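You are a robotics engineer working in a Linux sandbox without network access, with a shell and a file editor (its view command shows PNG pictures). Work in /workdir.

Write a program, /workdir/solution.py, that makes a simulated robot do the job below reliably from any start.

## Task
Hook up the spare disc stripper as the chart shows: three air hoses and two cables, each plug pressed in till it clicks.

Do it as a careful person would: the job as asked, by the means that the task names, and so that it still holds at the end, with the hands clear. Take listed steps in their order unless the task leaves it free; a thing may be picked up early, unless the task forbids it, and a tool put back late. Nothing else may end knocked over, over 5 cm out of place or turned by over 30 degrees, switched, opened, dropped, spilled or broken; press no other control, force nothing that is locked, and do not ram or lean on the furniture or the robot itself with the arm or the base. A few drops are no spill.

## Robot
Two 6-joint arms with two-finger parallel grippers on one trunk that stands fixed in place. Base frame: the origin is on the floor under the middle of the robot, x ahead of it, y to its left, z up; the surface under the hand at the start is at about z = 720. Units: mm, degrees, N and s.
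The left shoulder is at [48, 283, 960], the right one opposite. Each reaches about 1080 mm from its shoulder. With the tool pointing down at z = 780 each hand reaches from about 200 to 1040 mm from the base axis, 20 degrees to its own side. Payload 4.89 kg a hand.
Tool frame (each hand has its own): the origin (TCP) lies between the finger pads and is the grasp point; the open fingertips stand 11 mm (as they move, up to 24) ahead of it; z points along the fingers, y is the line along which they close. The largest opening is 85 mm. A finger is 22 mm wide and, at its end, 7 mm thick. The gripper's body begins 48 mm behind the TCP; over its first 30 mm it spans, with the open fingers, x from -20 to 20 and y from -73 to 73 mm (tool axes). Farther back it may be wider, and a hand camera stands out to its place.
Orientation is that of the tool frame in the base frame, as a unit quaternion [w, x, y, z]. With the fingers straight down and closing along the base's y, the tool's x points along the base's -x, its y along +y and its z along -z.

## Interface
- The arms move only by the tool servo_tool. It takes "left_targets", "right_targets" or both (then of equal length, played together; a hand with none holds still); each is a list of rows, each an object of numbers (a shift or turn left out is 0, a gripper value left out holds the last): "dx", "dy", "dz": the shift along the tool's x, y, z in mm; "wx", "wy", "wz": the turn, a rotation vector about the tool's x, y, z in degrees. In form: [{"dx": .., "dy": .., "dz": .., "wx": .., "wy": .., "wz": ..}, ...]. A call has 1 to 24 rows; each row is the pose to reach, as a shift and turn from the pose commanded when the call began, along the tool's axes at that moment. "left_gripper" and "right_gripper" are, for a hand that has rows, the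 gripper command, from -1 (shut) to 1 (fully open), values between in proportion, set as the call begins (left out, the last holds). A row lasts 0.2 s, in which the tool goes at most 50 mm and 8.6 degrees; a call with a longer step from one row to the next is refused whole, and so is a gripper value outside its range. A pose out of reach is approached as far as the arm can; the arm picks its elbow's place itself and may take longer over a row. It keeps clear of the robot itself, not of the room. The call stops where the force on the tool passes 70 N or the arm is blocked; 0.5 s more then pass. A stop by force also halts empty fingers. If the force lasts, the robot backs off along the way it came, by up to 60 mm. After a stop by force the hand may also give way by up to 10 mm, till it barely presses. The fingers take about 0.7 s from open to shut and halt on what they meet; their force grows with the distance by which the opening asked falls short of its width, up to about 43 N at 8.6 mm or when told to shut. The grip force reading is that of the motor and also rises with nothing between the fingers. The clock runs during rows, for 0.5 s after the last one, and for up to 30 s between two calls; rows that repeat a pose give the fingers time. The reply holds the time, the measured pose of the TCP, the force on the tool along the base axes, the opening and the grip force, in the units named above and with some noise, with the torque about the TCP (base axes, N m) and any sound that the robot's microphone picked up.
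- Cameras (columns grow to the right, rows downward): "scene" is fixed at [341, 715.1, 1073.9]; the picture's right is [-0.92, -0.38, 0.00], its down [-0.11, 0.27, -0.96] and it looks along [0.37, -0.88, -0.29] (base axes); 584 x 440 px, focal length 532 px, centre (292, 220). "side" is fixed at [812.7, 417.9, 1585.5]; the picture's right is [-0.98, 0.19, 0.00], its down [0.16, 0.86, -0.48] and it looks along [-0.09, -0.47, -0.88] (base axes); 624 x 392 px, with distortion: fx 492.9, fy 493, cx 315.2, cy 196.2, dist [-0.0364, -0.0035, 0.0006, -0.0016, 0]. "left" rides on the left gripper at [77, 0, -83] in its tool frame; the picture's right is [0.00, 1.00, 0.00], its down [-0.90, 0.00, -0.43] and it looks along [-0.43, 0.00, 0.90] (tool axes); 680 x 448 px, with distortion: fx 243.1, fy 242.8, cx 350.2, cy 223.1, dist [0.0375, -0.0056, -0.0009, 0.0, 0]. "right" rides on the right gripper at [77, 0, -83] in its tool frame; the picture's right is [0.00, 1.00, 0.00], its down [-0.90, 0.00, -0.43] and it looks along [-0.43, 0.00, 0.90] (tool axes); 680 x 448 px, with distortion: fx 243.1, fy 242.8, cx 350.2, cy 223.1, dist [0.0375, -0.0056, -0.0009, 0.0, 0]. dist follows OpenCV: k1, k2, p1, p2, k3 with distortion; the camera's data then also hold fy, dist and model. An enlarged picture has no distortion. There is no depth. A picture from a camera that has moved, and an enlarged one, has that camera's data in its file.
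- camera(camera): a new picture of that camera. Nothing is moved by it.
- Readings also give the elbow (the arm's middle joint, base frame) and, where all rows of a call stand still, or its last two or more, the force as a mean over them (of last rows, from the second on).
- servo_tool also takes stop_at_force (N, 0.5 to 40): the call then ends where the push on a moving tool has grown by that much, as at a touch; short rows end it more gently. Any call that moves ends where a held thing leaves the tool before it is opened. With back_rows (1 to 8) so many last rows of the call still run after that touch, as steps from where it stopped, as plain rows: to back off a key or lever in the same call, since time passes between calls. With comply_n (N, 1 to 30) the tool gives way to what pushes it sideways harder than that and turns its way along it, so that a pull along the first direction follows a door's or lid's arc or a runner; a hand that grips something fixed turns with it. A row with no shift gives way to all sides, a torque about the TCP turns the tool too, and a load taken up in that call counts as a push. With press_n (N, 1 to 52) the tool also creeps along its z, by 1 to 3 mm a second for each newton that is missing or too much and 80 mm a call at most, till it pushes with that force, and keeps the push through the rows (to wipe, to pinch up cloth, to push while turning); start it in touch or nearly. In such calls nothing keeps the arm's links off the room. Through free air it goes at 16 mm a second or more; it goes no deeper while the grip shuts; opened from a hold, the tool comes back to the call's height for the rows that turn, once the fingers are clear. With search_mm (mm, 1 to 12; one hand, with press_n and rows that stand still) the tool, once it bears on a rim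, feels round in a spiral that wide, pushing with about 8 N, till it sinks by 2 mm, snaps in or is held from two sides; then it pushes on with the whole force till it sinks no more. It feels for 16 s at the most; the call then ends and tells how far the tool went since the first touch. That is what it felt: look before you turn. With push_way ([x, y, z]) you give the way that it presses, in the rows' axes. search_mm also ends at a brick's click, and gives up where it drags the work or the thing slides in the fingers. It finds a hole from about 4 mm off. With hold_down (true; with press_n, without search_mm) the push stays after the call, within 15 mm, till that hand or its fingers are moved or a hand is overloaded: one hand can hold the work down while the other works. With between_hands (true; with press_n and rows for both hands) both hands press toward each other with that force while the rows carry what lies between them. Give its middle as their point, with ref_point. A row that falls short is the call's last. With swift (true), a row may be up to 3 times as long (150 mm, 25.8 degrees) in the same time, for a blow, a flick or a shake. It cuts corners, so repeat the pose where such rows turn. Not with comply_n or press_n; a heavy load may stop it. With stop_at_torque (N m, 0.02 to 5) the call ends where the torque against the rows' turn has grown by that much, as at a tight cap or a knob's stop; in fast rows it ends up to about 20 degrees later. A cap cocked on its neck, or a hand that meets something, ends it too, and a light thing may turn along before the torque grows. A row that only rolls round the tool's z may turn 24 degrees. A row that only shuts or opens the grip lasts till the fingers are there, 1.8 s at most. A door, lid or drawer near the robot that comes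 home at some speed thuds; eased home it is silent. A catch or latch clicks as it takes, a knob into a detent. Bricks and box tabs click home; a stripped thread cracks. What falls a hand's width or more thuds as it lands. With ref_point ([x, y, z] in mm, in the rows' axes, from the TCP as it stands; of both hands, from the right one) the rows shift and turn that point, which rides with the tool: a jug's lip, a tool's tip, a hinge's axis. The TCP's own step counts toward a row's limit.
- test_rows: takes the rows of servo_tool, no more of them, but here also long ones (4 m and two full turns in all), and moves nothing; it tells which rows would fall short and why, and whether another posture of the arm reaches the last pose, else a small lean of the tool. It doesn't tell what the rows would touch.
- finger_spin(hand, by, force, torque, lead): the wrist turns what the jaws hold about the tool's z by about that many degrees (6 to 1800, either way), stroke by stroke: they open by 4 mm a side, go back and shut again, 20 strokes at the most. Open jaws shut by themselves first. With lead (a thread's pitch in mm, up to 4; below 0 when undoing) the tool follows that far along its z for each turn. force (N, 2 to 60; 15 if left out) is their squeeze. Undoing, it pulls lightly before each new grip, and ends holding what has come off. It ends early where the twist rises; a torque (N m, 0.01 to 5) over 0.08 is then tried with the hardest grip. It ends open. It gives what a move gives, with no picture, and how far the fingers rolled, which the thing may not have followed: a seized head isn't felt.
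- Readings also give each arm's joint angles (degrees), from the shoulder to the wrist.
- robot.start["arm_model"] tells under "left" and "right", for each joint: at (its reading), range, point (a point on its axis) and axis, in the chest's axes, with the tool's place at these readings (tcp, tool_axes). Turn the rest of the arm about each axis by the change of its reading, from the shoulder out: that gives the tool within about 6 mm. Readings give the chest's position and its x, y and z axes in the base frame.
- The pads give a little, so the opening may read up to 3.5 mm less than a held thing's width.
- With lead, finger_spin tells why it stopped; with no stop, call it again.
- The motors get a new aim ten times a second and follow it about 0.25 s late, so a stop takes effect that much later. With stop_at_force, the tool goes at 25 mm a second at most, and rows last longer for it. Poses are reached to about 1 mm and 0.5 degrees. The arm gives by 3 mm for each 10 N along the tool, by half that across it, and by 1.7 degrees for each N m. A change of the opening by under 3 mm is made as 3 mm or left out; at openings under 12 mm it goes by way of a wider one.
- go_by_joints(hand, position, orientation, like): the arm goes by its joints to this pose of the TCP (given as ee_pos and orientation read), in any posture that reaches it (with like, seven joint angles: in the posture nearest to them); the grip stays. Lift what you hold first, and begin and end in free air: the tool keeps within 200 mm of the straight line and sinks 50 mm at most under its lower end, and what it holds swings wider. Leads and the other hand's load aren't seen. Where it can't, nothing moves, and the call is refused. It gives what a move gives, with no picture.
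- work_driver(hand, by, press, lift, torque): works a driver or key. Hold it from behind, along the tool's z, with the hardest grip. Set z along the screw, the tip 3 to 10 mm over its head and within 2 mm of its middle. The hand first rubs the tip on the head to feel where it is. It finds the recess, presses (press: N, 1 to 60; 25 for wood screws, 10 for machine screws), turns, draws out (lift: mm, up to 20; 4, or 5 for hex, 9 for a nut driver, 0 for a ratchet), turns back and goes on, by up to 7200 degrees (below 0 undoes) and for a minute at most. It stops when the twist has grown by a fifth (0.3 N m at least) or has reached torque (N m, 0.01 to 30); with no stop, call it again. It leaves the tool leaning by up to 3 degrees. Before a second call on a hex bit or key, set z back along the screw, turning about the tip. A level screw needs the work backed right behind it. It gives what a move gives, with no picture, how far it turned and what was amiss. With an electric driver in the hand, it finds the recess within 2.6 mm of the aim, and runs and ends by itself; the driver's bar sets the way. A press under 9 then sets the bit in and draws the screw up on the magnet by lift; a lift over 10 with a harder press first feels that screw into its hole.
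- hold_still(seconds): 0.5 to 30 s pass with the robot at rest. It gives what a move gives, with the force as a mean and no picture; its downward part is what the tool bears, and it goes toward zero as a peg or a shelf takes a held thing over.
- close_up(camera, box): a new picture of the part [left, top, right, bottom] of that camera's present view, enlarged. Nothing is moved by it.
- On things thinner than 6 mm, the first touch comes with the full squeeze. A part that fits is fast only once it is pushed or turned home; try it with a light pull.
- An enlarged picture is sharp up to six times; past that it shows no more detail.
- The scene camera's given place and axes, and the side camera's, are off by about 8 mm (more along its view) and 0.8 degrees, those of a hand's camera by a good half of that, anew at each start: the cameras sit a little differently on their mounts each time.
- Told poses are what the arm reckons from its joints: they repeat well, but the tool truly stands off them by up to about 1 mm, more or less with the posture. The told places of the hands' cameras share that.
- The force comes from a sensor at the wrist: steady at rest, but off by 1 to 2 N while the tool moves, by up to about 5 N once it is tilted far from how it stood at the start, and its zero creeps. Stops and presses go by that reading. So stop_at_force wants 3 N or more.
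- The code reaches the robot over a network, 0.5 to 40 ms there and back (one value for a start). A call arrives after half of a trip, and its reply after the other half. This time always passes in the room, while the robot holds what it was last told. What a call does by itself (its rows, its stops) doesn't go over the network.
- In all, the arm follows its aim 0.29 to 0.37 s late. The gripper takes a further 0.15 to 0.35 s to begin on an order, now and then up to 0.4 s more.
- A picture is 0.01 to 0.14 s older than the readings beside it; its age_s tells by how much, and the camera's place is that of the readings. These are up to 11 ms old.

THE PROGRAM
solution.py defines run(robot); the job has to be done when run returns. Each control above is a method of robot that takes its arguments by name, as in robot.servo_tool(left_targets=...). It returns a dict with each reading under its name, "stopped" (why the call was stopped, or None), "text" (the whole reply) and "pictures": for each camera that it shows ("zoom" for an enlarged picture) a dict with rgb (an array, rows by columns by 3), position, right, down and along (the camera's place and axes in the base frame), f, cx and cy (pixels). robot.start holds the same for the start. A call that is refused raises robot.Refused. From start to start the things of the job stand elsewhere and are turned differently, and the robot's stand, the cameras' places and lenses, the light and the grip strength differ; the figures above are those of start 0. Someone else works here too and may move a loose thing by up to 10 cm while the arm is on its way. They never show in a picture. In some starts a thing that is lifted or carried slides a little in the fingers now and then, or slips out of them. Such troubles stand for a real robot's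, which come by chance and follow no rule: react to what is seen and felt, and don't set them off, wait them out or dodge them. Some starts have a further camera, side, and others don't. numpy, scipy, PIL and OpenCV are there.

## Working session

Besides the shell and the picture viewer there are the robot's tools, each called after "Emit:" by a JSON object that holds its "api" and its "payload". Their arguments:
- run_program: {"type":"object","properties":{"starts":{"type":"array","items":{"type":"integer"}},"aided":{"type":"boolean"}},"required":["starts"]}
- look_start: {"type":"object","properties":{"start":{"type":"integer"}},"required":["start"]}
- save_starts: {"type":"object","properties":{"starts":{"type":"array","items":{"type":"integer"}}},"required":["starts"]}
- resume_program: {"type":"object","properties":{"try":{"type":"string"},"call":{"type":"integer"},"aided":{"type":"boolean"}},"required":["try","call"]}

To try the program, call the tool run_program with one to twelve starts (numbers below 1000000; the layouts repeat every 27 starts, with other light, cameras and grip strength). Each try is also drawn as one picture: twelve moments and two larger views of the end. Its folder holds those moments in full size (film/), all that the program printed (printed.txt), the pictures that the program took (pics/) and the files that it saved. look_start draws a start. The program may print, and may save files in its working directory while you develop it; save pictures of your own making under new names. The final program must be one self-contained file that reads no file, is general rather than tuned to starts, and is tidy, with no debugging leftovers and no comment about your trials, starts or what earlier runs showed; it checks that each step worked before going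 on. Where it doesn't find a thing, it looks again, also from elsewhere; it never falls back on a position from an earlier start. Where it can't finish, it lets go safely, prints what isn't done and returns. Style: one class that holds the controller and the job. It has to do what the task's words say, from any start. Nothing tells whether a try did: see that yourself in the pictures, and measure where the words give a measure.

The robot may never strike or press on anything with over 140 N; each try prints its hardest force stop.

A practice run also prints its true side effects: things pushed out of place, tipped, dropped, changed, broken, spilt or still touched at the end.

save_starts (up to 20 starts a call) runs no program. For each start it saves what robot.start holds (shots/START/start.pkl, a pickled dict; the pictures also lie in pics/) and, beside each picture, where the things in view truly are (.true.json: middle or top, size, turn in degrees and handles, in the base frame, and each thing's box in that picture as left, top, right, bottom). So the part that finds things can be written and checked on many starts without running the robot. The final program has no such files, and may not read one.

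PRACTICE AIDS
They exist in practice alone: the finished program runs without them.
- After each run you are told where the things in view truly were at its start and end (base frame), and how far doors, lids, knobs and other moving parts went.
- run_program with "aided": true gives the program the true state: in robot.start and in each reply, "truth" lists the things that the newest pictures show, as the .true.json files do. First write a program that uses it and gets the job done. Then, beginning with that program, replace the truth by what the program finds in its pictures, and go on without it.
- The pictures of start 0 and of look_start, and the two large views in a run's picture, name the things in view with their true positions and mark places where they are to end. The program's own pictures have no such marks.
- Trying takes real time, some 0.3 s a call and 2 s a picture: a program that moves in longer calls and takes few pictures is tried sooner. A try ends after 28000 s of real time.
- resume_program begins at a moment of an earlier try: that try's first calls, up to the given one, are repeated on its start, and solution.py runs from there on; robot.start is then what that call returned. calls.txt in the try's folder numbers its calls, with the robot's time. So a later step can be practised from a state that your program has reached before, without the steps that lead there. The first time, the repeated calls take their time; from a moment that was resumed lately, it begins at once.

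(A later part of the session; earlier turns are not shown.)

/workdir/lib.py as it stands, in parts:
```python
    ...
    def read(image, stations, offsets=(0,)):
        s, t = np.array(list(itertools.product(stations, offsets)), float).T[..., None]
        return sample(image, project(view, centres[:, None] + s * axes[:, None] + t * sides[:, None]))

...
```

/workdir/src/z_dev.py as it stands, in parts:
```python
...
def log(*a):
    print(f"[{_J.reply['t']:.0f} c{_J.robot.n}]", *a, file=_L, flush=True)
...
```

View /workdir/tmp/m.png

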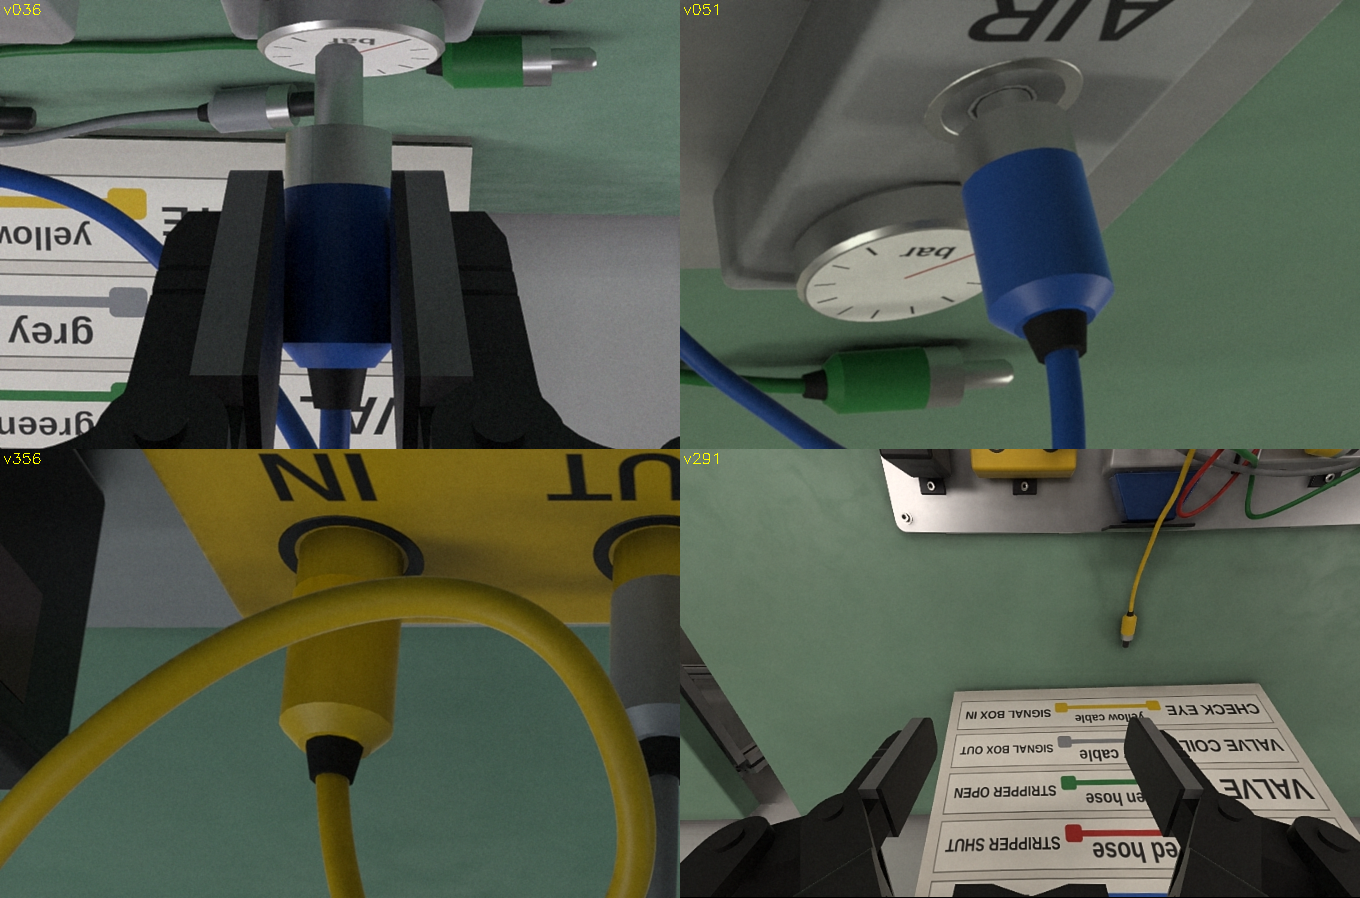

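```bash
cd /workdir && cat src/c_plug.py
```

```text
# ---------------------------------------------------------------- colours

def ramp(value, zero, one):
    return np.clip((value - zero) / (one - zero), 0, 1)


def white_of(view, plate):
    """A camera's colour cast, from the bare steel at the plate's front."""
    strip = plate_to_base(plate, level_grid([-68, -50, 4], 8, 250, 4))
    colours = sample(view.rgb, project(view, strip)).reshape(-1, 3).astype(float)
    colours = colours[(colours.min(1) > 20) & (colours.max(1) < 240)]
    return np.median(colours / colours.mean(1, keepdims=True), 0) if len(colours) else np.ones(3)


def add_colours(view, white):
    """Give a view its brightness and, for each colour of the job, a map from 0 to 1."""
    rgb = cv2.GaussianBlur(view.rgb.astype(np.float32) / white.astype(np.float32), (0, 0), 0.6)
    view.logs = np.log(rgb + 4)
    red, blue = view.logs[..., 0] - view.logs[..., 1], view.logs[..., 2] - view.logs[..., 1]
    view.light = rgb.max(2)
    view.maps = {
        "red": ramp(red, 0.25, 0.55) * ramp(blue, -0.7, -0.4),
        "blue": ramp(blue, 0.17, 0.38),
        "yellow": ramp(blue, -0.35, -0.7) * ramp(red, -0.15, 0.0) * ramp(red, 0.6, 0.4),
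        "green": ramp(red, -0.3, -0.48) * ramp(blue, -0.22, -0.36),
        "grey": ramp(np.hypot(red + 0.02, blue), 0.18, 0.09),
        "bench": ramp(np.hypot(red + 0.23, blue + 0.16), 0.17, 0.12),
    }
    return view


def in_sight(view, points):
    return sample(view.open, project(view, points)) > 0.5


def box_corners(box):
    return np.array(list(itertools.product(box[:2], box[2:4], box[4:])), float)


def blank_out(view, field, bodies):
    """A copy of a field that is zero wherever one of these bodies, each given by its corners, shows."""
    field = field.copy()
    for corners in bodies:
        pixels = np.clip(project(view, corners), -20000, 20000)
        cv2.fillConvexPoly(field, cv2.convexHull(np.rint(pixels).astype(np.int32)), 0)
    return field


def find_chart(views, plate):
    """The middle and yaw of the chart's lower edge, as a pose (x, y, z, yaw), or None."""
    along = np.linspace(-1, 1, 29) * (CHART_HALF_WIDTH - 6)
    ends = np.array([-1, 1]).repeat(3) * (CHART_HALF_WIDTH + np.tile([8, 16, 24], 2))
    card = np.outer(along, [0, 1, 0]) + 6 * CHART_SLOPE
    bench = np.r_[np.outer(along, [0, 1, 0]) - [6, 0, 0], np.outer(ends, [0, 1, 0]) + 3 * CHART_SLOPE]
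    middles = plate_to_base(plate, level_grid([290, -50, 0], 140, 400, 4)[:, ::2]).reshape(-1, 3)
    best, pose = 0.5, None
    for yaw in plate[3] + np.arange(-24, 25, 1.5):
        shares = []
        for points, colour in ((card, "grey"), (bench, "bench")):
            places = middles[:, None] + points @ turn([0, 0, yaw]).T
            pixels = [project(view, places) for view in views]
            seen = [sample(view.open, p) for view, p in zip(views, pixels)]
            match = sum(s * sample(view.maps[colour], p) for view, p, s in zip(views, pixels, seen))
            shares.append(((match + 0.05) / (sum(seen) + 0.1)).mean(1))
        score = shares[0] * shares[1]
        if score.max() > best:
            best, pose = score.max(), np.r_[middles[score.argmax()], yaw]
    return pose


# ---------------------------------------------------------------- finding plugs

def plug_likeness(view, colour, centres, axes):
    """How well one picture agrees with a plug at each of these poses, up to about 1."""
    sides = unit(np.cross(axes, centres - view.origin))

    def read(image, stations, offsets=(0,)):
        s, t = np.array(list(itertools.product(stations, offsets)), float).T[..., None]
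        return sample(image, project(view, centres[:, None] + s * axes[:, None] + t * sides[:, None]))

    own = view.maps[colour]
    body_light = read(view.light, (-16, -9, -2)).min(1, keepdims=True) + 1

    def darkness(stations, offsets=(0,)):
        return ramp(read(view.light, stations, offsets) / body_light, 0.75, 0.4).mean(1)

    body = read(own, (-19, -14, -9, -5, -1), (-5, 0, 5)).mean(1)
    beside = read(own, (-16, -9, -2), (-11, 11)).mean(1)
    collar = read(view.maps["grey"], (4, 7), (-2, 2)).mean(1)
    lead = read(own, (-31, -34)).mean(1)
    boot = darkness((-24.5,))
    if colour == "grey":
        boot *= 1 - 0.5 * darkness((-24.5,), (-8, 8))
        pin = darkness((12, 16, 19), (-2, 2)) * (1 - 0.6 * darkness((13, 18), (-9, 9)) - 0.4 * darkness((5, 27)))
        return body * (0.15 + 0.27 * (1 - beside) + 0.33 * pin + 0.18 * boot + 0.05 * collar + 0.05 * lead)
    pin = darkness((12, 16, 19)) if colour in CABLES else read(view.maps["grey"], (12, 16, 19)).mean(1)
    return body * (0.3 + 0.25 * (1 - beside) + 0.15 * pin + 0.1 * boot + 0.12 * collar + 0.08 * lead)


def sphere_directions(count):
    height = 1 - 2 * (np.arange(count) + 0.5) / count
    return heading(137.508 * np.arange(count)) * np.sqrt(1 - height ** 2)[:, None] + height[:, None] * UP


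def best_likeness(views, colour, centres, axes, spread=3.0):
    """The plug that fits the pictures best, starting from these guesses."""
    random = np.random.default_rng(0)
    for stage in range(9):
        scores = np.mean([plug_likeness(view, colour, centres, axes) for view in views], 0)
        lowest = centres[:, 2] + np.minimum(-19 * axes[:, 2], 9 * axes[:, 2]) - BODY_RADIUS - BENCH_Z
        scores -= 0.03 * np.maximum(-lowest - 1, 0) + 0.0015 * abs(lowest) + 0.03 * abs(axes[:, 2])
        top = np.argsort(-scores)[:12]
        best = Record(colour=colour, centre=centres[top[0]], axis=axes[top[0]], likeness=scores[top[0]])
        parents = np.resize(top, 180)
        noise = random.normal(size=(2, 180, 3)) * 0.8 ** stage
        noise[:, :len(top)] = 0
        axes, centres = unit(axes[parents] + 0.15 * noise[1]), centres[parents] + spread * noise[0]
    return best


def plug_guesses(views, colour, plate, allowed, lookalikes):
    """Likely plugs of one colour in wide pictures, the likeliest first; lookalikes are local boxes to pass over."""
    floor = plate_to_base(plate, level_grid([60, -50, BODY_RADIUS], 332, 620, 4))
    space = floor[:, :, None] + np.arange(0, 80, 6.0)[:, None] * UP
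    pixels = [project(view, space) for view in views]
    fields = [blank_out(view, view.open, [plate_to_base(plate, box_corners((*box[:4], 0, box[4])))
                                          for box in lookalikes]) for view in views]
    seen = [sample(field, p) for field, p in zip(fields, pixels)]

    def bodies(view):
        own = view.maps[colour]
        return cv2.GaussianBlur(cv2.morphologyEx(own, cv2.MORPH_TOPHAT, np.ones((25, 25))), (0, 0), 3)

    def pins(view):
        light = cv2.GaussianBlur(view.light, (0, 0), 1.2)
        return 1 - light / (cv2.morphologyEx(light, cv2.MORPH_CLOSE, np.ones((15, 15))) + 8)

    guesses, directions = [], sphere_directions(260)
    for feature, station, count in [(bodies, BODY_MIDDLE, 25)] + [(pins, 15.5, 60)] * (colour in CABLES):
        votes = sum(s * sample(feature(view), p) for view, p, s in zip(views, pixels, seen))
        votes = votes / (sum(seen) + 0.3) - 0.002 * (space[..., 2] - BENCH_Z)
        peaks = (votes == ndimage.maximum_filter(votes, 5)) & (votes > 0.15)
        anchors = space[peaks][np.argsort(-votes[peaks])]
        for anchor in anchors[allowed(anchors)][:count]:
            clear = [view for view in views if in_sight(view, anchor) and not behind_block(view, anchor, plate)]
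            if clear:
                guess = best_likeness(clear, colour, anchor - station * directions, directions)
                guess.likeness -= 0.1 / len(clear)
                guesses.append(guess)
    return sorted(guesses, key=lambda guess: -guess.likeness)


def base_to_plate(plate, points):
    return (np.asarray(points) - plate[:3]) @ turn([0, 0, plate[3]])


def box_distance(local, boxes):
    """Distance of local points from the nearest of these boxes; below zero inside one."""
    nearest = np.full(local.shape[:-1], np.inf)
    for x0, x1, y0, y1, top in boxes:
        x, y = np.maximum(x0 - local[..., 0], local[..., 0] - x1), np.maximum(y0 - local[..., 1], local[..., 1] - y1)
        nearest = np.minimum(nearest, np.maximum(np.maximum(x, y), local[..., 2] - top))
    return nearest


def seated_box(name):
    x, y, top = SOCKETS[name]
    return x - 8, x + 8, y - 8, y + 8, top + 36


def behind_block(view, point, plate):
    ray = point + np.arange(6, 120, 3.0)[:, None] * unit(view.origin - point)
    return box_distance(base_to_plate(plate, ray), BLOCKS).min() < 0


def plug_profile(colour):
    pin = 4.33 if colour in CABLES else 3.45
    return np.array(PLUG_PROFILE + [(9.01, pin), (PIN_TIP - 1.5, pin), (PIN_TIP, pin - 1.5)]).T


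def plug_outline(view, plug):
    """Points on the plug's visible edges, and the direction across the edge at each."""
    stations, radii = plug_profile(plug.colour)
    side = unit(np.cross(plug.axis, plug.centre - view.origin))
    front = np.cross(plug.axis, side)
    distance = (view.origin - plug.centre) @ front
    points, tangents = [], []
    for station in (-25.5, -23.5, -20.5, -18, -15, -12, -9, -6, -3, -0.5, 3, 7, 11, 14, 17, 19.5):
        radius, next_radius = np.interp([station, station + 0.1], stations, radii)
        for sign in (-1, 1):
            points.append(station * plug.axis + radius * unit(sign * side + radius / distance * front))
            tangents.append(0.1 * plug.axis + (next_radius - radius) * sign * side)
    eye = (view.origin - plug.centre) @ plug.axis
    rims = [(-27, 2.9 if eye > -27 else 2.0, (-25, 25)), (-22, 5.0 if eye > -22 else 3.9, (-35, -12, 12, 35)),
            (-18.9, 7.8, (-55, -20, 20, 55)), (1, 7.7, np.linspace(-60, 60, 9)), (9, 7.5, np.linspace(-56, 56, 7)),
            (PIN_TIP, radii[-1], np.array([-35, 0, 35]) + 180 * (eye > PIN_TIP))]
    for station, radius, angles in rims:
        for cos, sin, _ in heading(np.array(angles, float)):
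            points.append(station * plug.axis + radius * (cos * front + sin * side))
            tangents.append(cos * side - sin * front)
    points = np.array(points)
    rays = unit(view.origin - plug.centre - points)
    passed = points[:, None] + np.arange(1, 40.0)[:, None] * rays[:, None]
    depth = (np.interp(passed @ plug.axis, stations, radii, 0, 0)
             - np.linalg.norm(np.cross(passed, plug.axis), axis=-1))
    visible = (depth.max(1) < 0.35) & in_sight(view, plug.centre + points)
    return plug.centre + points[visible], unit(np.cross(tangents, rays))[visible]


def edge_strengths(view, points, normals, offsets, blur):
    """Contrast across the edge at these offsets from each point, in brightness and in hue."""
    logs = sample(view.logs, project(view, points[:, None] + offsets[:, None] * normals[:, None]))
    width = blur / (offsets[1] - offsets[0])
    slopes = ndimage.gaussian_filter1d(logs, width, axis=1, order=1, mode="nearest") * 2.5 * width
    light = slopes.mean(2, keepdims=True)
    return np.sqrt(light[..., 0] ** 2 + 4 * ((slopes - light) ** 2).sum(2))


def fit_plug(view, guess):
    """Fit a plug's outline to an enlarged picture; its support is the share of the outline that is seen."""
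    plug = Record(colour=guess.colour, centre=guess.centre, axis=guess.axis, eye=view.origin, support=0.0)
    random = np.random.default_rng(0)
    for reach, blur in ((4.5, 0.5), (2.0, 0.3), (1.0, 0.18), (1.0, 0.18)):
        points, normals = plug_outline(view, plug)
        if len(points) < 20:
            return plug
        offsets = np.linspace(-reach, reach, 61)
        swings = np.linalg.svd(plug.axis[None])[2][1:]
        rows = np.c_[normals, np.cross(points - plug.centre, normals) @ swings.T]
        strengths = edge_strengths(view, points, normals, offsets, blur)
        if reach > 1:
            shares = strengths / (strengths + 0.4 * strengths.max(1, keepdims=True) + 0.1)
            scale = reach * np.array([0.4, 0.4, 0.4, 0.025, 0.025])
            elite = np.zeros((1, 5))
            for stage in range(10):
                tries = np.r_[elite, np.resize(elite, (400, 5)) + random.normal(size=(400, 5)) * scale * 0.75 ** stage]
                index = np.clip(np.rint((tries @ rows.T / reach + 1) * 30), 0, 60).astype(int)
                scores = shares[np.arange(len(rows)), index].mean(1) - 0.001 * ((tries / scale) ** 2).sum(1)
                elite = tries[np.argsort(-scores)[:20]]
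            change = elite[0]
        else:
            peak = (strengths * np.exp(-(offsets / 1.2) ** 2)).argmax(1)
            misses, contrast = offsets[peak], strengths[np.arange(len(rows)), peak]
            change = np.zeros(5)
            for tolerance in (0.5, 0.3, 0.2, 0.15, 0.15):
                weights = ramp(contrast, 0.03, 0.4) / (1 + ((misses - rows @ change) / tolerance) ** 2) / 0.1
                change = np.linalg.lstsq(np.r_[rows * weights[:, None], np.diag([0.25, 0.25, 0.25, 6, 6])],
                                         np.r_[misses * weights, np.zeros(5)], rcond=None)[0]
            plug.support = np.mean((abs(misses - rows @ change) < 0.3) & (contrast > 0.12))
        plug.centre = plug.centre + change[:3]
        plug.axis = turn(np.degrees(change[3:] @ swings)) @ plug.axis
    return plug


def measure_plug(view, guess):
    """The plug that an enlarged picture shows near a guess, or None."""
    sight = unit(guess.centre - view.origin)
    starts = [guess]
    for sign in (1, -1):
        centres = guess.centre + np.linspace(-20, 20, 10)[:, None] * guess.axis
        start = best_likeness([view], guess.colour, centres, np.tile(sign * guess.axis, (10, 1)), spread=2.0)
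        start.centre = start.centre + sight * ((guess.centre - start.centre) @ sight)
        starts.append(start)
    plug = max((fit_plug(view, start) for start in starts), key=lambda fit: fit.support)
    plug = fit_plug(view, plug)
    plug.likeness = plug_likeness(view, plug.colour, plug.centre[None], plug.axis[None])[0]
    return plug if plug.support > 0.45 and plug.likeness > 0.5 and plug.support + plug.likeness > 1.2 else None


def measure_held(view, pose, colour, held):
    """A held plug's pose in the tool frame, which may have changed from the given one, or None."""
    position, axes = pose
    pivot = position + axes @ (held.centre + GRIP_STATION * held.axis)
    fits = []
    for swing, slide in itertools.product((0, -8, 8, -18, 18, -32, 32), (0, -5, 5)):
        axis = axes @ turn([0, swing, 0]) @ held.axis
        fits.append(fit_plug(view, Record(colour=colour, centre=pivot + (slide - GRIP_STATION) * axis, axis=axis)))
    scores = np.array([fit.support - 0.02 * np.linalg.norm(np.cross(fit.centre - pivot, fit.axis))
                       - abs(fit.axis @ axes[:, 1]) for fit in fits])
    if scores.max() < 0.42:
        return None
    weights = np.maximum(scores - scores.max() + 0.08, 0)
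    centre, axis = np.average([(fit.centre - position, fit.axis) for fit in fits], 0, weights) @ axes
    return Record(centre=centre, axis=unit(axis * [1, 0.5, 1]), support=scores.max())


def measure_standing(view, colour, socket):
    """How far a plug stands out of its socket beyond being home, or None if none is seen there."""
    view.open = blank_out(view, view.open, [socket + box_corners((-8, 8, -8, 8, -20, -4))])
    fits = [fit_plug(view, Record(colour=colour, centre=socket + (SEATED_HEIGHT + gap) * UP, axis=-UP))
            for gap in (0, 0.5, 3, 7)]
    fit = max(fits, key=lambda fit: fit.support - angle_between(fit.axis, -UP) / 100)
    body = sample(view.maps[colour], project(view, fit.centre - np.outer(np.arange(1, 21), fit.axis))).mean()
    if fit.support < 0.45 or body < 0.3 or angle_between(fit.axis, -UP) > 25:
        return None
    return np.linalg.lstsq(np.c_[UP, fit.centre - fit.eye], fit.centre - socket, rcond=None)[0][0] - SEATED_HEIGHT


def fuse(fits):
    """One plug from its fits in several pictures, each of which is sure only across its line of sight."""
    centres, axes = [], []
    for fit in fits:
        distance = np.linalg.norm(fit.centre - fit.eye)
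        sight = (fit.centre - fit.eye) / distance
        along, across = (np.outer(v, v) for v in (sight, unit(np.cross(sight, fit.axis))))
        centres.append(((np.eye(3) - along) / (distance / 300) ** 2 + along / (distance / 160) ** 4, fit.centre))
        axes.append((across / 0.025 ** 2 + (np.eye(3) - across) / (distance / 4500) ** 2, fit.axis))

    def mean(terms):
        spread = np.linalg.inv(sum(weight for weight, _ in terms))
        return spread @ sum(weight @ value for weight, value in terms), spread[2]

    (centre, centre_spread), (axis, axis_spread) = mean(centres), mean(axes)
    height = centre[2] - BENCH_Z - BODY_RADIUS
    if max(height, 0) ** 2 / centre_spread[2] + axis[2] ** 2 / axis_spread[2] < 6:
        centre = centre - height * centre_spread / centre_spread[2]
        axis = axis - axis[2] * axis_spread / axis_spread[2]
    return Record(colour=fits[0].colour, centre=centre, axis=unit(axis), fits=fits)


def trace_lead(views, plug, length, clearance):
    """Points 8 mm apart along the lead that leaves a plug, and how plainly each shows in the wide pictures."""
    ridges = [cv2.morphologyEx(view.maps[plug.colour], cv2.MORPH_TOPHAT, np.ones((11, 11))) for view in views]
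    ridges = [view.open * np.sqrt(cv2.GaussianBlur(ridge, (0, 0), 0.8)) for view, ridge in zip(views, ridges)]

    def plainness(points):
        values = np.sort([sample(ridge, project(view, points)) for view, ridge in zip(views, ridges)], 0)
        return 0.5 * (values[-2] + values.mean(0)) - 0.001 * (points[:, 2] - BENCH_Z)

    random = np.random.default_rng(0)
    paths, scores = (plug.centre - np.outer([19, 27], plug.axis))[None], np.zeros(1)
    for _ in range(int(length / 8)):
        parents = np.resize(np.arange(len(paths)), 12000)
        before = unit(paths[:, -1] - paths[:, -2])[parents]
        after = unit(before + 0.22 * random.normal(size=before.shape))
        points = paths[parents, -1] + 8 * after
        scores = scores[parents] + plainness(points) - 1.5 * ((after - before) ** 2).sum(1) - (clearance(points) < 0)
        order = np.argsort(-scores)
        cells = np.rint(np.c_[points / 3, 2 * after][order]) @ random.random(6)
        kept = order[np.sort(np.unique(cells, return_index=True)[1])[:700]]
        paths, scores = np.concatenate([paths[parents[kept]], points[kept, None]], 1), scores[kept]
    return paths[0, 1:], plainness(paths[0, 1:])


# ---------------------------------------------------------------- the hand's shape

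def hand_boxes(opening):
    """The hand as boxes (x from, x to, y from, y to, z from, z to) in the tool frame, pads first."""
    half = opening / 2
    tip = np.sqrt(57 ** 2 - (half - 6) ** 2) - 33
    finger = [(11, half, half + 7, tip - 38, tip), (8, half + 7, half + 13, tip - 38, tip - 6),
              (14, half, half + 16, tip - 55, tip - 38), (14, half + 16, half + 30, tip - 58, tip - 43),
              (17, half / 2 + 4, half / 2 + 48, -56, tip - 58), (19, 0, 60 + half / 4, -82, -56)]
    boxes = [(-x, x, sign * y0, sign * y1, z0, z1) for x, y0, y1, z0, z1 in finger for sign in (-1, 1)]
    return boxes + [(-16, 16, -25, 25, -100, -48), (-34, 34, -36, 36, -150, -100),
                    (-56, -30, -14, 14, -122, -81), (62, 97, -13, 13, -117, -84)]


def open_field(view, pose, opening):
    """The part of a hand camera's picture that its own fingers leave free."""
    field = np.zeros(view.rgb.shape[:2], np.float32)
    field[2:-2, 2:-2] = 1
    return blank_out(view, field, [pose[0] + box_corners(box) @ pose[1].T for box in hand_boxes(opening)[:-3]])


@functools.lru_cache(None)
def hand_points(opening):
    """Points spread over the hand's surface, in the tool frame."""
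    points = []
    for box in hand_boxes(opening):
        ends = np.reshape(box, (3, 2))
        pitch = 6 if ends[2, 1] > 0 else 12
        grid = np.array(list(itertools.product(*(np.linspace(a, b, int(abs(b - a) / pitch) + 2) for a, b in ends))))
        points.append(grid[(grid[..., None] == ends).any((1, 2))])
    return np.concatenate(points)


def pad_contact(held):
    """The stations of a held plug's axis that lie between the pads."""
    stations = np.arange(-70, 70, 0.25)
    x, _, z = (held.centre + stations[:, None] * held.axis).T
    return stations[(abs(x) < PAD_HALF_WIDTH) & (z < PAD_TIP) & (z > PAD_TIP - 38)]


@functools.lru_cache(None)
def hold(lean, depth, camera_side=1):
    """A plug's pose in the tool frame: lean is its angle to the fingers, depth how far they reach past its axis."""
    cos, sin, _ = heading(lean)
    axis, to_wrist = np.array([camera_side * sin, 0, cos]), np.array([camera_side * cos, 0, -sin])
    held = Record(centre=(depth - PAD_HALF_WIDTH * abs(cos) - PAD_TIP * sin) * to_wrist, axis=axis)
    held.centre = held.centre + (pad_contact(held).mean() - GRIP_STATION) * axis
    return held


def plug_frame(axis, toward):
    toward = unit(toward - (toward @ axis) * axis)
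    return np.array([axis, toward, np.cross(axis, toward)]).T


def tool_pose(held, centre, axis, to_wrist):
    """The tool pose that puts a held plug at this centre and axis, with the wrist on the given side of it."""
    axes = plug_frame(axis, to_wrist) @ plug_frame(held.axis, -UP).T
    return centre - axes @ held.centre, axes


def shifted(pose, shift):
    return pose[0] + shift, pose[1]
```

```bash
cd /workdir && cat > ins.py <<'E'
import sys,re,numpy as np
def calls(run):
    t=open(f'runs/{run}/texts.txt').read(); out={}
    for p in re.split(r'(?m)^(?=\d+ (?:servo_tool|camera|close_up|hold_still|go_by_joints) )',t):
        if not p.strip(): continue
        head=p.split('\n')[0]; n=int(head.split()[0]); h='left' if 'left_targets' in head else 'right'
        g=lambda k:(lambda m: np.array(eval(m[1])) if m else None)(re.search(h+'_'+k+r': (.*)',p))
        f=g('mean force'); out[n]=dict(servo='servo' in head,pos=g('ee_pos'),f=g('wrist_force') if f is None else f,snap='snap' in p,hand=h)
    return out
for run in sys.argv[1:]:
    C=calls(run); name=''
    for l in open(f'runs/{run}/log.txt'):
        m=re.search(r'-> (\w+)',l)
        if m and 'plan_' in l: name=m[1]
        m=re.match(r'\[\d+ c(\d+)\] press (\w+) off \[(.*?)\]',l)
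        if m:
            n=int(m[1]); home=C[n]['pos']-np.array(m[3].split(),float); a=n
            while C[a-1]['servo'] and C[a-1]['pos'][2]-home[2]<19 and n-a<10: a-=1
            f0=C[a]['f']
            print(run[4:].replace('start',''),f'{name:4s}',C[n]['hand'][0],' '.join(f"{(C[k]['pos']-home)[2]:.1f}/{(C[k]['f']-f0)[2]:.0f}({(C[k]['f']-f0)[0]:.0f},{(C[k]['f']-f0)[1]:.0f})"+'*'*C[k]['snap'] for k in range(a+1,n)).replace('-0,','0,').replace('-0)','0)'), (C[n]['pos']-home).round(1)[:2])
E
python3 ins.py 014_start1 014_start16 014_start12 014_start13
```

```text
1 P    l 9.2/5(-1,0) 4.7/11(-2,2) 3.9/15(0,0) -0.9/14(1,-1)* [-0.3  0.1]
1 AIR  r 9.3/5(0,0) 5.0/10(-1,-2) 4.2/15(0,-1) 3.5/20(0,-2) -1.2/20(3,1)* [ 0.3 -0.1]
1 SHUT r 9.5/4(-1,-1) 4.7/11(-2,-1) 4.1/15(0,0) -0.8/14(1,1)* [0.  0.1]
1 A    r 9.4/4(-1,-1) 4.6/11(-1,-1) 4.0/15(1,0) -0.7/14(1,1)* [ 0.4 -0.2]
1 B    l 9.2/5(-3,1) 5.1/9(-1,2) 4.0/15(-1,1) -0.7/14(1,0)* [-0.2  0.6]
1 OPEN r 9.3/3(-1,0) 4.4/11(-1,-1) 3.7/15(-2,-1) -0.8/15(1,1)* [-0.3 -0.4]
1 OUT  r 9.0/4(-1,1) 4.2/11(-2,0) 3.2/15(-2,0) -0.7/15(1,-1)* [ 0.  -0.1]
1 COIL r 8.5/5(-1,-1) 4.6/10(-1,-2) 3.3/15(-1,-2) -0.8/14(2,0)* [-0.1 -0.4]
1 EYE  r 8.7/3(0,-2) 3.8/9(-1,0) 2.1/15(-1,0) -1.7/14(2,2)* [-0.2 -0.7]
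1 IN   r 8.9/4(-1,0) 4.1/11(-2,0) 3.3/15(-2,0) -0.8/13(1,2)* [-0.4 -0.1]
1 IN   r 2.3/-0(0,0) 2.1/7(0,0) 1.9/15(-1,0) 1.0/23(-1,0) -0.3/27(0,2) -1.4/31(0,-1) [-0.3 -0.2]
16 AIR  r 10.0/4(-1,-1) 9.6/5(-1,-1) 2.5/8(0,-1) 2.5/10(-3,2) 2.3/15(-2,1) 2.0/22(-1,-1) 1.2/26(-1,1) -2.5/27(0,1) [-1.5 -0.6]
16 AIR  l 5.0/0(1,0) 4.7/12(-4,2) 3.7/15(1,0) 3.1/23(-2,2) 2.8/27(0,1) -1.5/27(4,-1)* [0.  0.3]
16 P    l 9.3/5(-1,0) 4.7/12(-1,1) 3.9/16(0,1) -0.4/14(1,0)* [-0.5  0.1]
16 SHUT r 9.4/4(-1,0) 4.5/13(-1,-2) 4.0/15(0,0) -0.5/13(0,1)* [-0.2  0.1]
16 A    r 9.4/5(-1,-1) 5.0/11(-1,0) 4.5/14(-1,0) -0.2/13(0,1)* [ 0.1 -0.1]
16 B    l 9.3/4(-1,1) 4.7/10(-1,2) 3.8/15(-3,1) -0.8/15(1,1)* [-0.1  0.1]
16 OPEN r 9.5/5(-3,0) 9.3/6(-1,0) 4.4/13(-2,-1) 4.0/15(1,0) -0.6/14(0,1)* [-0.7  0.3]
16 COIL l 9.7/3(0,1) 9.3/4(0,1) 4.4/12(-2,0) 3.9/14(0,-1) -0.4/14(-2,0)* [-0.3  0. ]
16 OUT  r 8.8/5(0,0) 4.6/10(-2,-1) 3.7/14(0,-2) -0.7/14(1,1)* [0.4 0.2]
16 EYE  r 9.0/3(-1,-1) 3.9/11(-1,-2) 3.1/14(0,0) -1.1/14(0,0)* [-0.6 -0.9]
16 IN   r 8.7/5(0,0) 4.5/10(-1,0) 3.0/15(-2,0) -0.8/14(1,0)* [-0.1  0.4]
12 P    l 9.5/5(-1,-2) 9.2/6(-1,-1) 4.7/13(-1,0) 3.9/16(-1,1) -0.1/12(2,-1)* [-0.2 -0.2]
12 AIR  l 9.0/5(-1,0) 4.8/11(-2,0) 3.6/16(-2,0) -0.6/13(2,-1)* [0. 0.]
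12 SHUT l 9.4/5(-1,-1) 4.6/12(-2,2) 4.1/15(-2,0) -0.5/12(1,1)* [-0.7 -0.4]
12 A    r 9.2/5(-1,-1) 4.8/11(-1,-2) 4.0/15(0,0) -0.7/15(0,0)* [0.1 0. ]
12 B    l 9.1/4(0,0) 4.6/11(-1,0) 3.9/14(-1,1) -0.9/14(0,1)* [-0.5 -0.2]
12 OPEN l 9.5/5(-3,0) 9.0/5(-1,-1) 4.7/12(-1,2) 4.0/14(-1,0) -0.7/15(-1,2)* [-1.1 -0.1]
12 OUT  l 9.5/4(-1,-1) 4.2/11(-1,1) 3.4/15(-1,-1) -0.7/13(0,1)* [-0.9 -0.2]
12 COIL r 9.3/3(0,0) 4.4/10(-1,-2) 3.4/14(0,0) -0.9/14(1,1)* [0.1 0. ]
12 IN   l 8.9/4(-3,1) 4.9/9(-2,1) 3.7/14(1,1) -0.6/14(-1,0)* [-1.  -0.1]
12 EYE  r 7.8/3(-1,-2) 3.4/8(-1,-1) 1.9/15(-2,-1) -2.2/14(0,-1)* [-0.2 -1.1]
13 P    l 9.4/4(-1,0) 4.1/13(-2,1) 3.6/15(0,-1) -0.8/13(1,-1)* [0.2 0.1]
13 AIR  r 9.5/3(-2,-1) 9.1/4(-1,-1) 4.3/11(-2,-1) 3.5/14(0,0) -1.1/14(1,0)* [-0.2  0. ]
13 A    l 9.2/5(-1,1) 4.5/11(-1,1) 3.6/15(-1,-1) -0.8/14(0,2)* [0.3 0.2]
13 SHUT r 8.8/4(-1,0) 4.3/9(-1,-1) 2.9/15(-1,-1) -1.2/14(-1,1)* [-0.7  0.2]
13 OPEN r 9.2/3(-1,-1) 4.4/11(-1,-1) 3.3/15(-2,-1) -1.1/13(1,1)* [-0.2  0.2]
13 B    r 8.8/5(1,-2) 4.4/11(-1,-1) 3.7/14(0,0) -1.0/13(1,1)* [ 0.8 -0.2]
13 OUT  r 9.2/3(-1,0) 3.9/11(-2,-1) 2.9/15(-2,-1) -1.0/14(0,1)* [-0.2 -0.2]
13 COIL r 8.7/5(-2,-2) 4.3/9(0,-1) 3.0/15(0,-1) 2.0/21(0,-1) 0.2/25(2,0) -1.6/30(0,-1) [0.4 0.1]
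13 COIL r 3.6/0(0,0) 3.5/8(-1,-1) 3.3/16(-2,-2) 3.1/22(0,-1) 2.4/27(-1,0) 0.0/30(1,0) [-0.1  0. ]
13 IN   l 9.0/4(-1,0) 4.9/9(-1,2) 3.8/13(0,1) -0.6/14(0,0)* [0.3 0.4]
13 EYE  r 8.0/4(0,-2) 3.5/10(0,-1) 2.5/14(-2,0) -1.9/15(1,-1)* [ 0.1 -1.1]
13 EYE  r 3.7/0(0,0) 3.6/8(-1,-1) 3.2/17(-2,-2) 2.9/22(0,-1) 2.5/27(0,-2) 1.6/32(2,0) [ 0.4 -0.3]
13 EYE  r 3.6/0(0,0) 3.5/8(-1,-1) 3.4/15(-2,-2) 2.8/22(0,-2) 2.4/27(0,-1) 1.6/32(1,0) [ 0.5 -0.1]
13 EYE  r 3.6/0(0,0) 3.5/8(-1,-1) 3.0/16(0,-1) 2.8/22(0,-2) 2.6/27(0,-2) 2.0/33(1,-1) [ 0.7 -0.4]
13 EYE  r 4.1/-0(0,1) 4.0/10(-1,-1) 3.8/15(-2,-1) 3.0/21(-1,1) 2.7/27(0,0) -0.2/30(1,1) [0. 0.]
```

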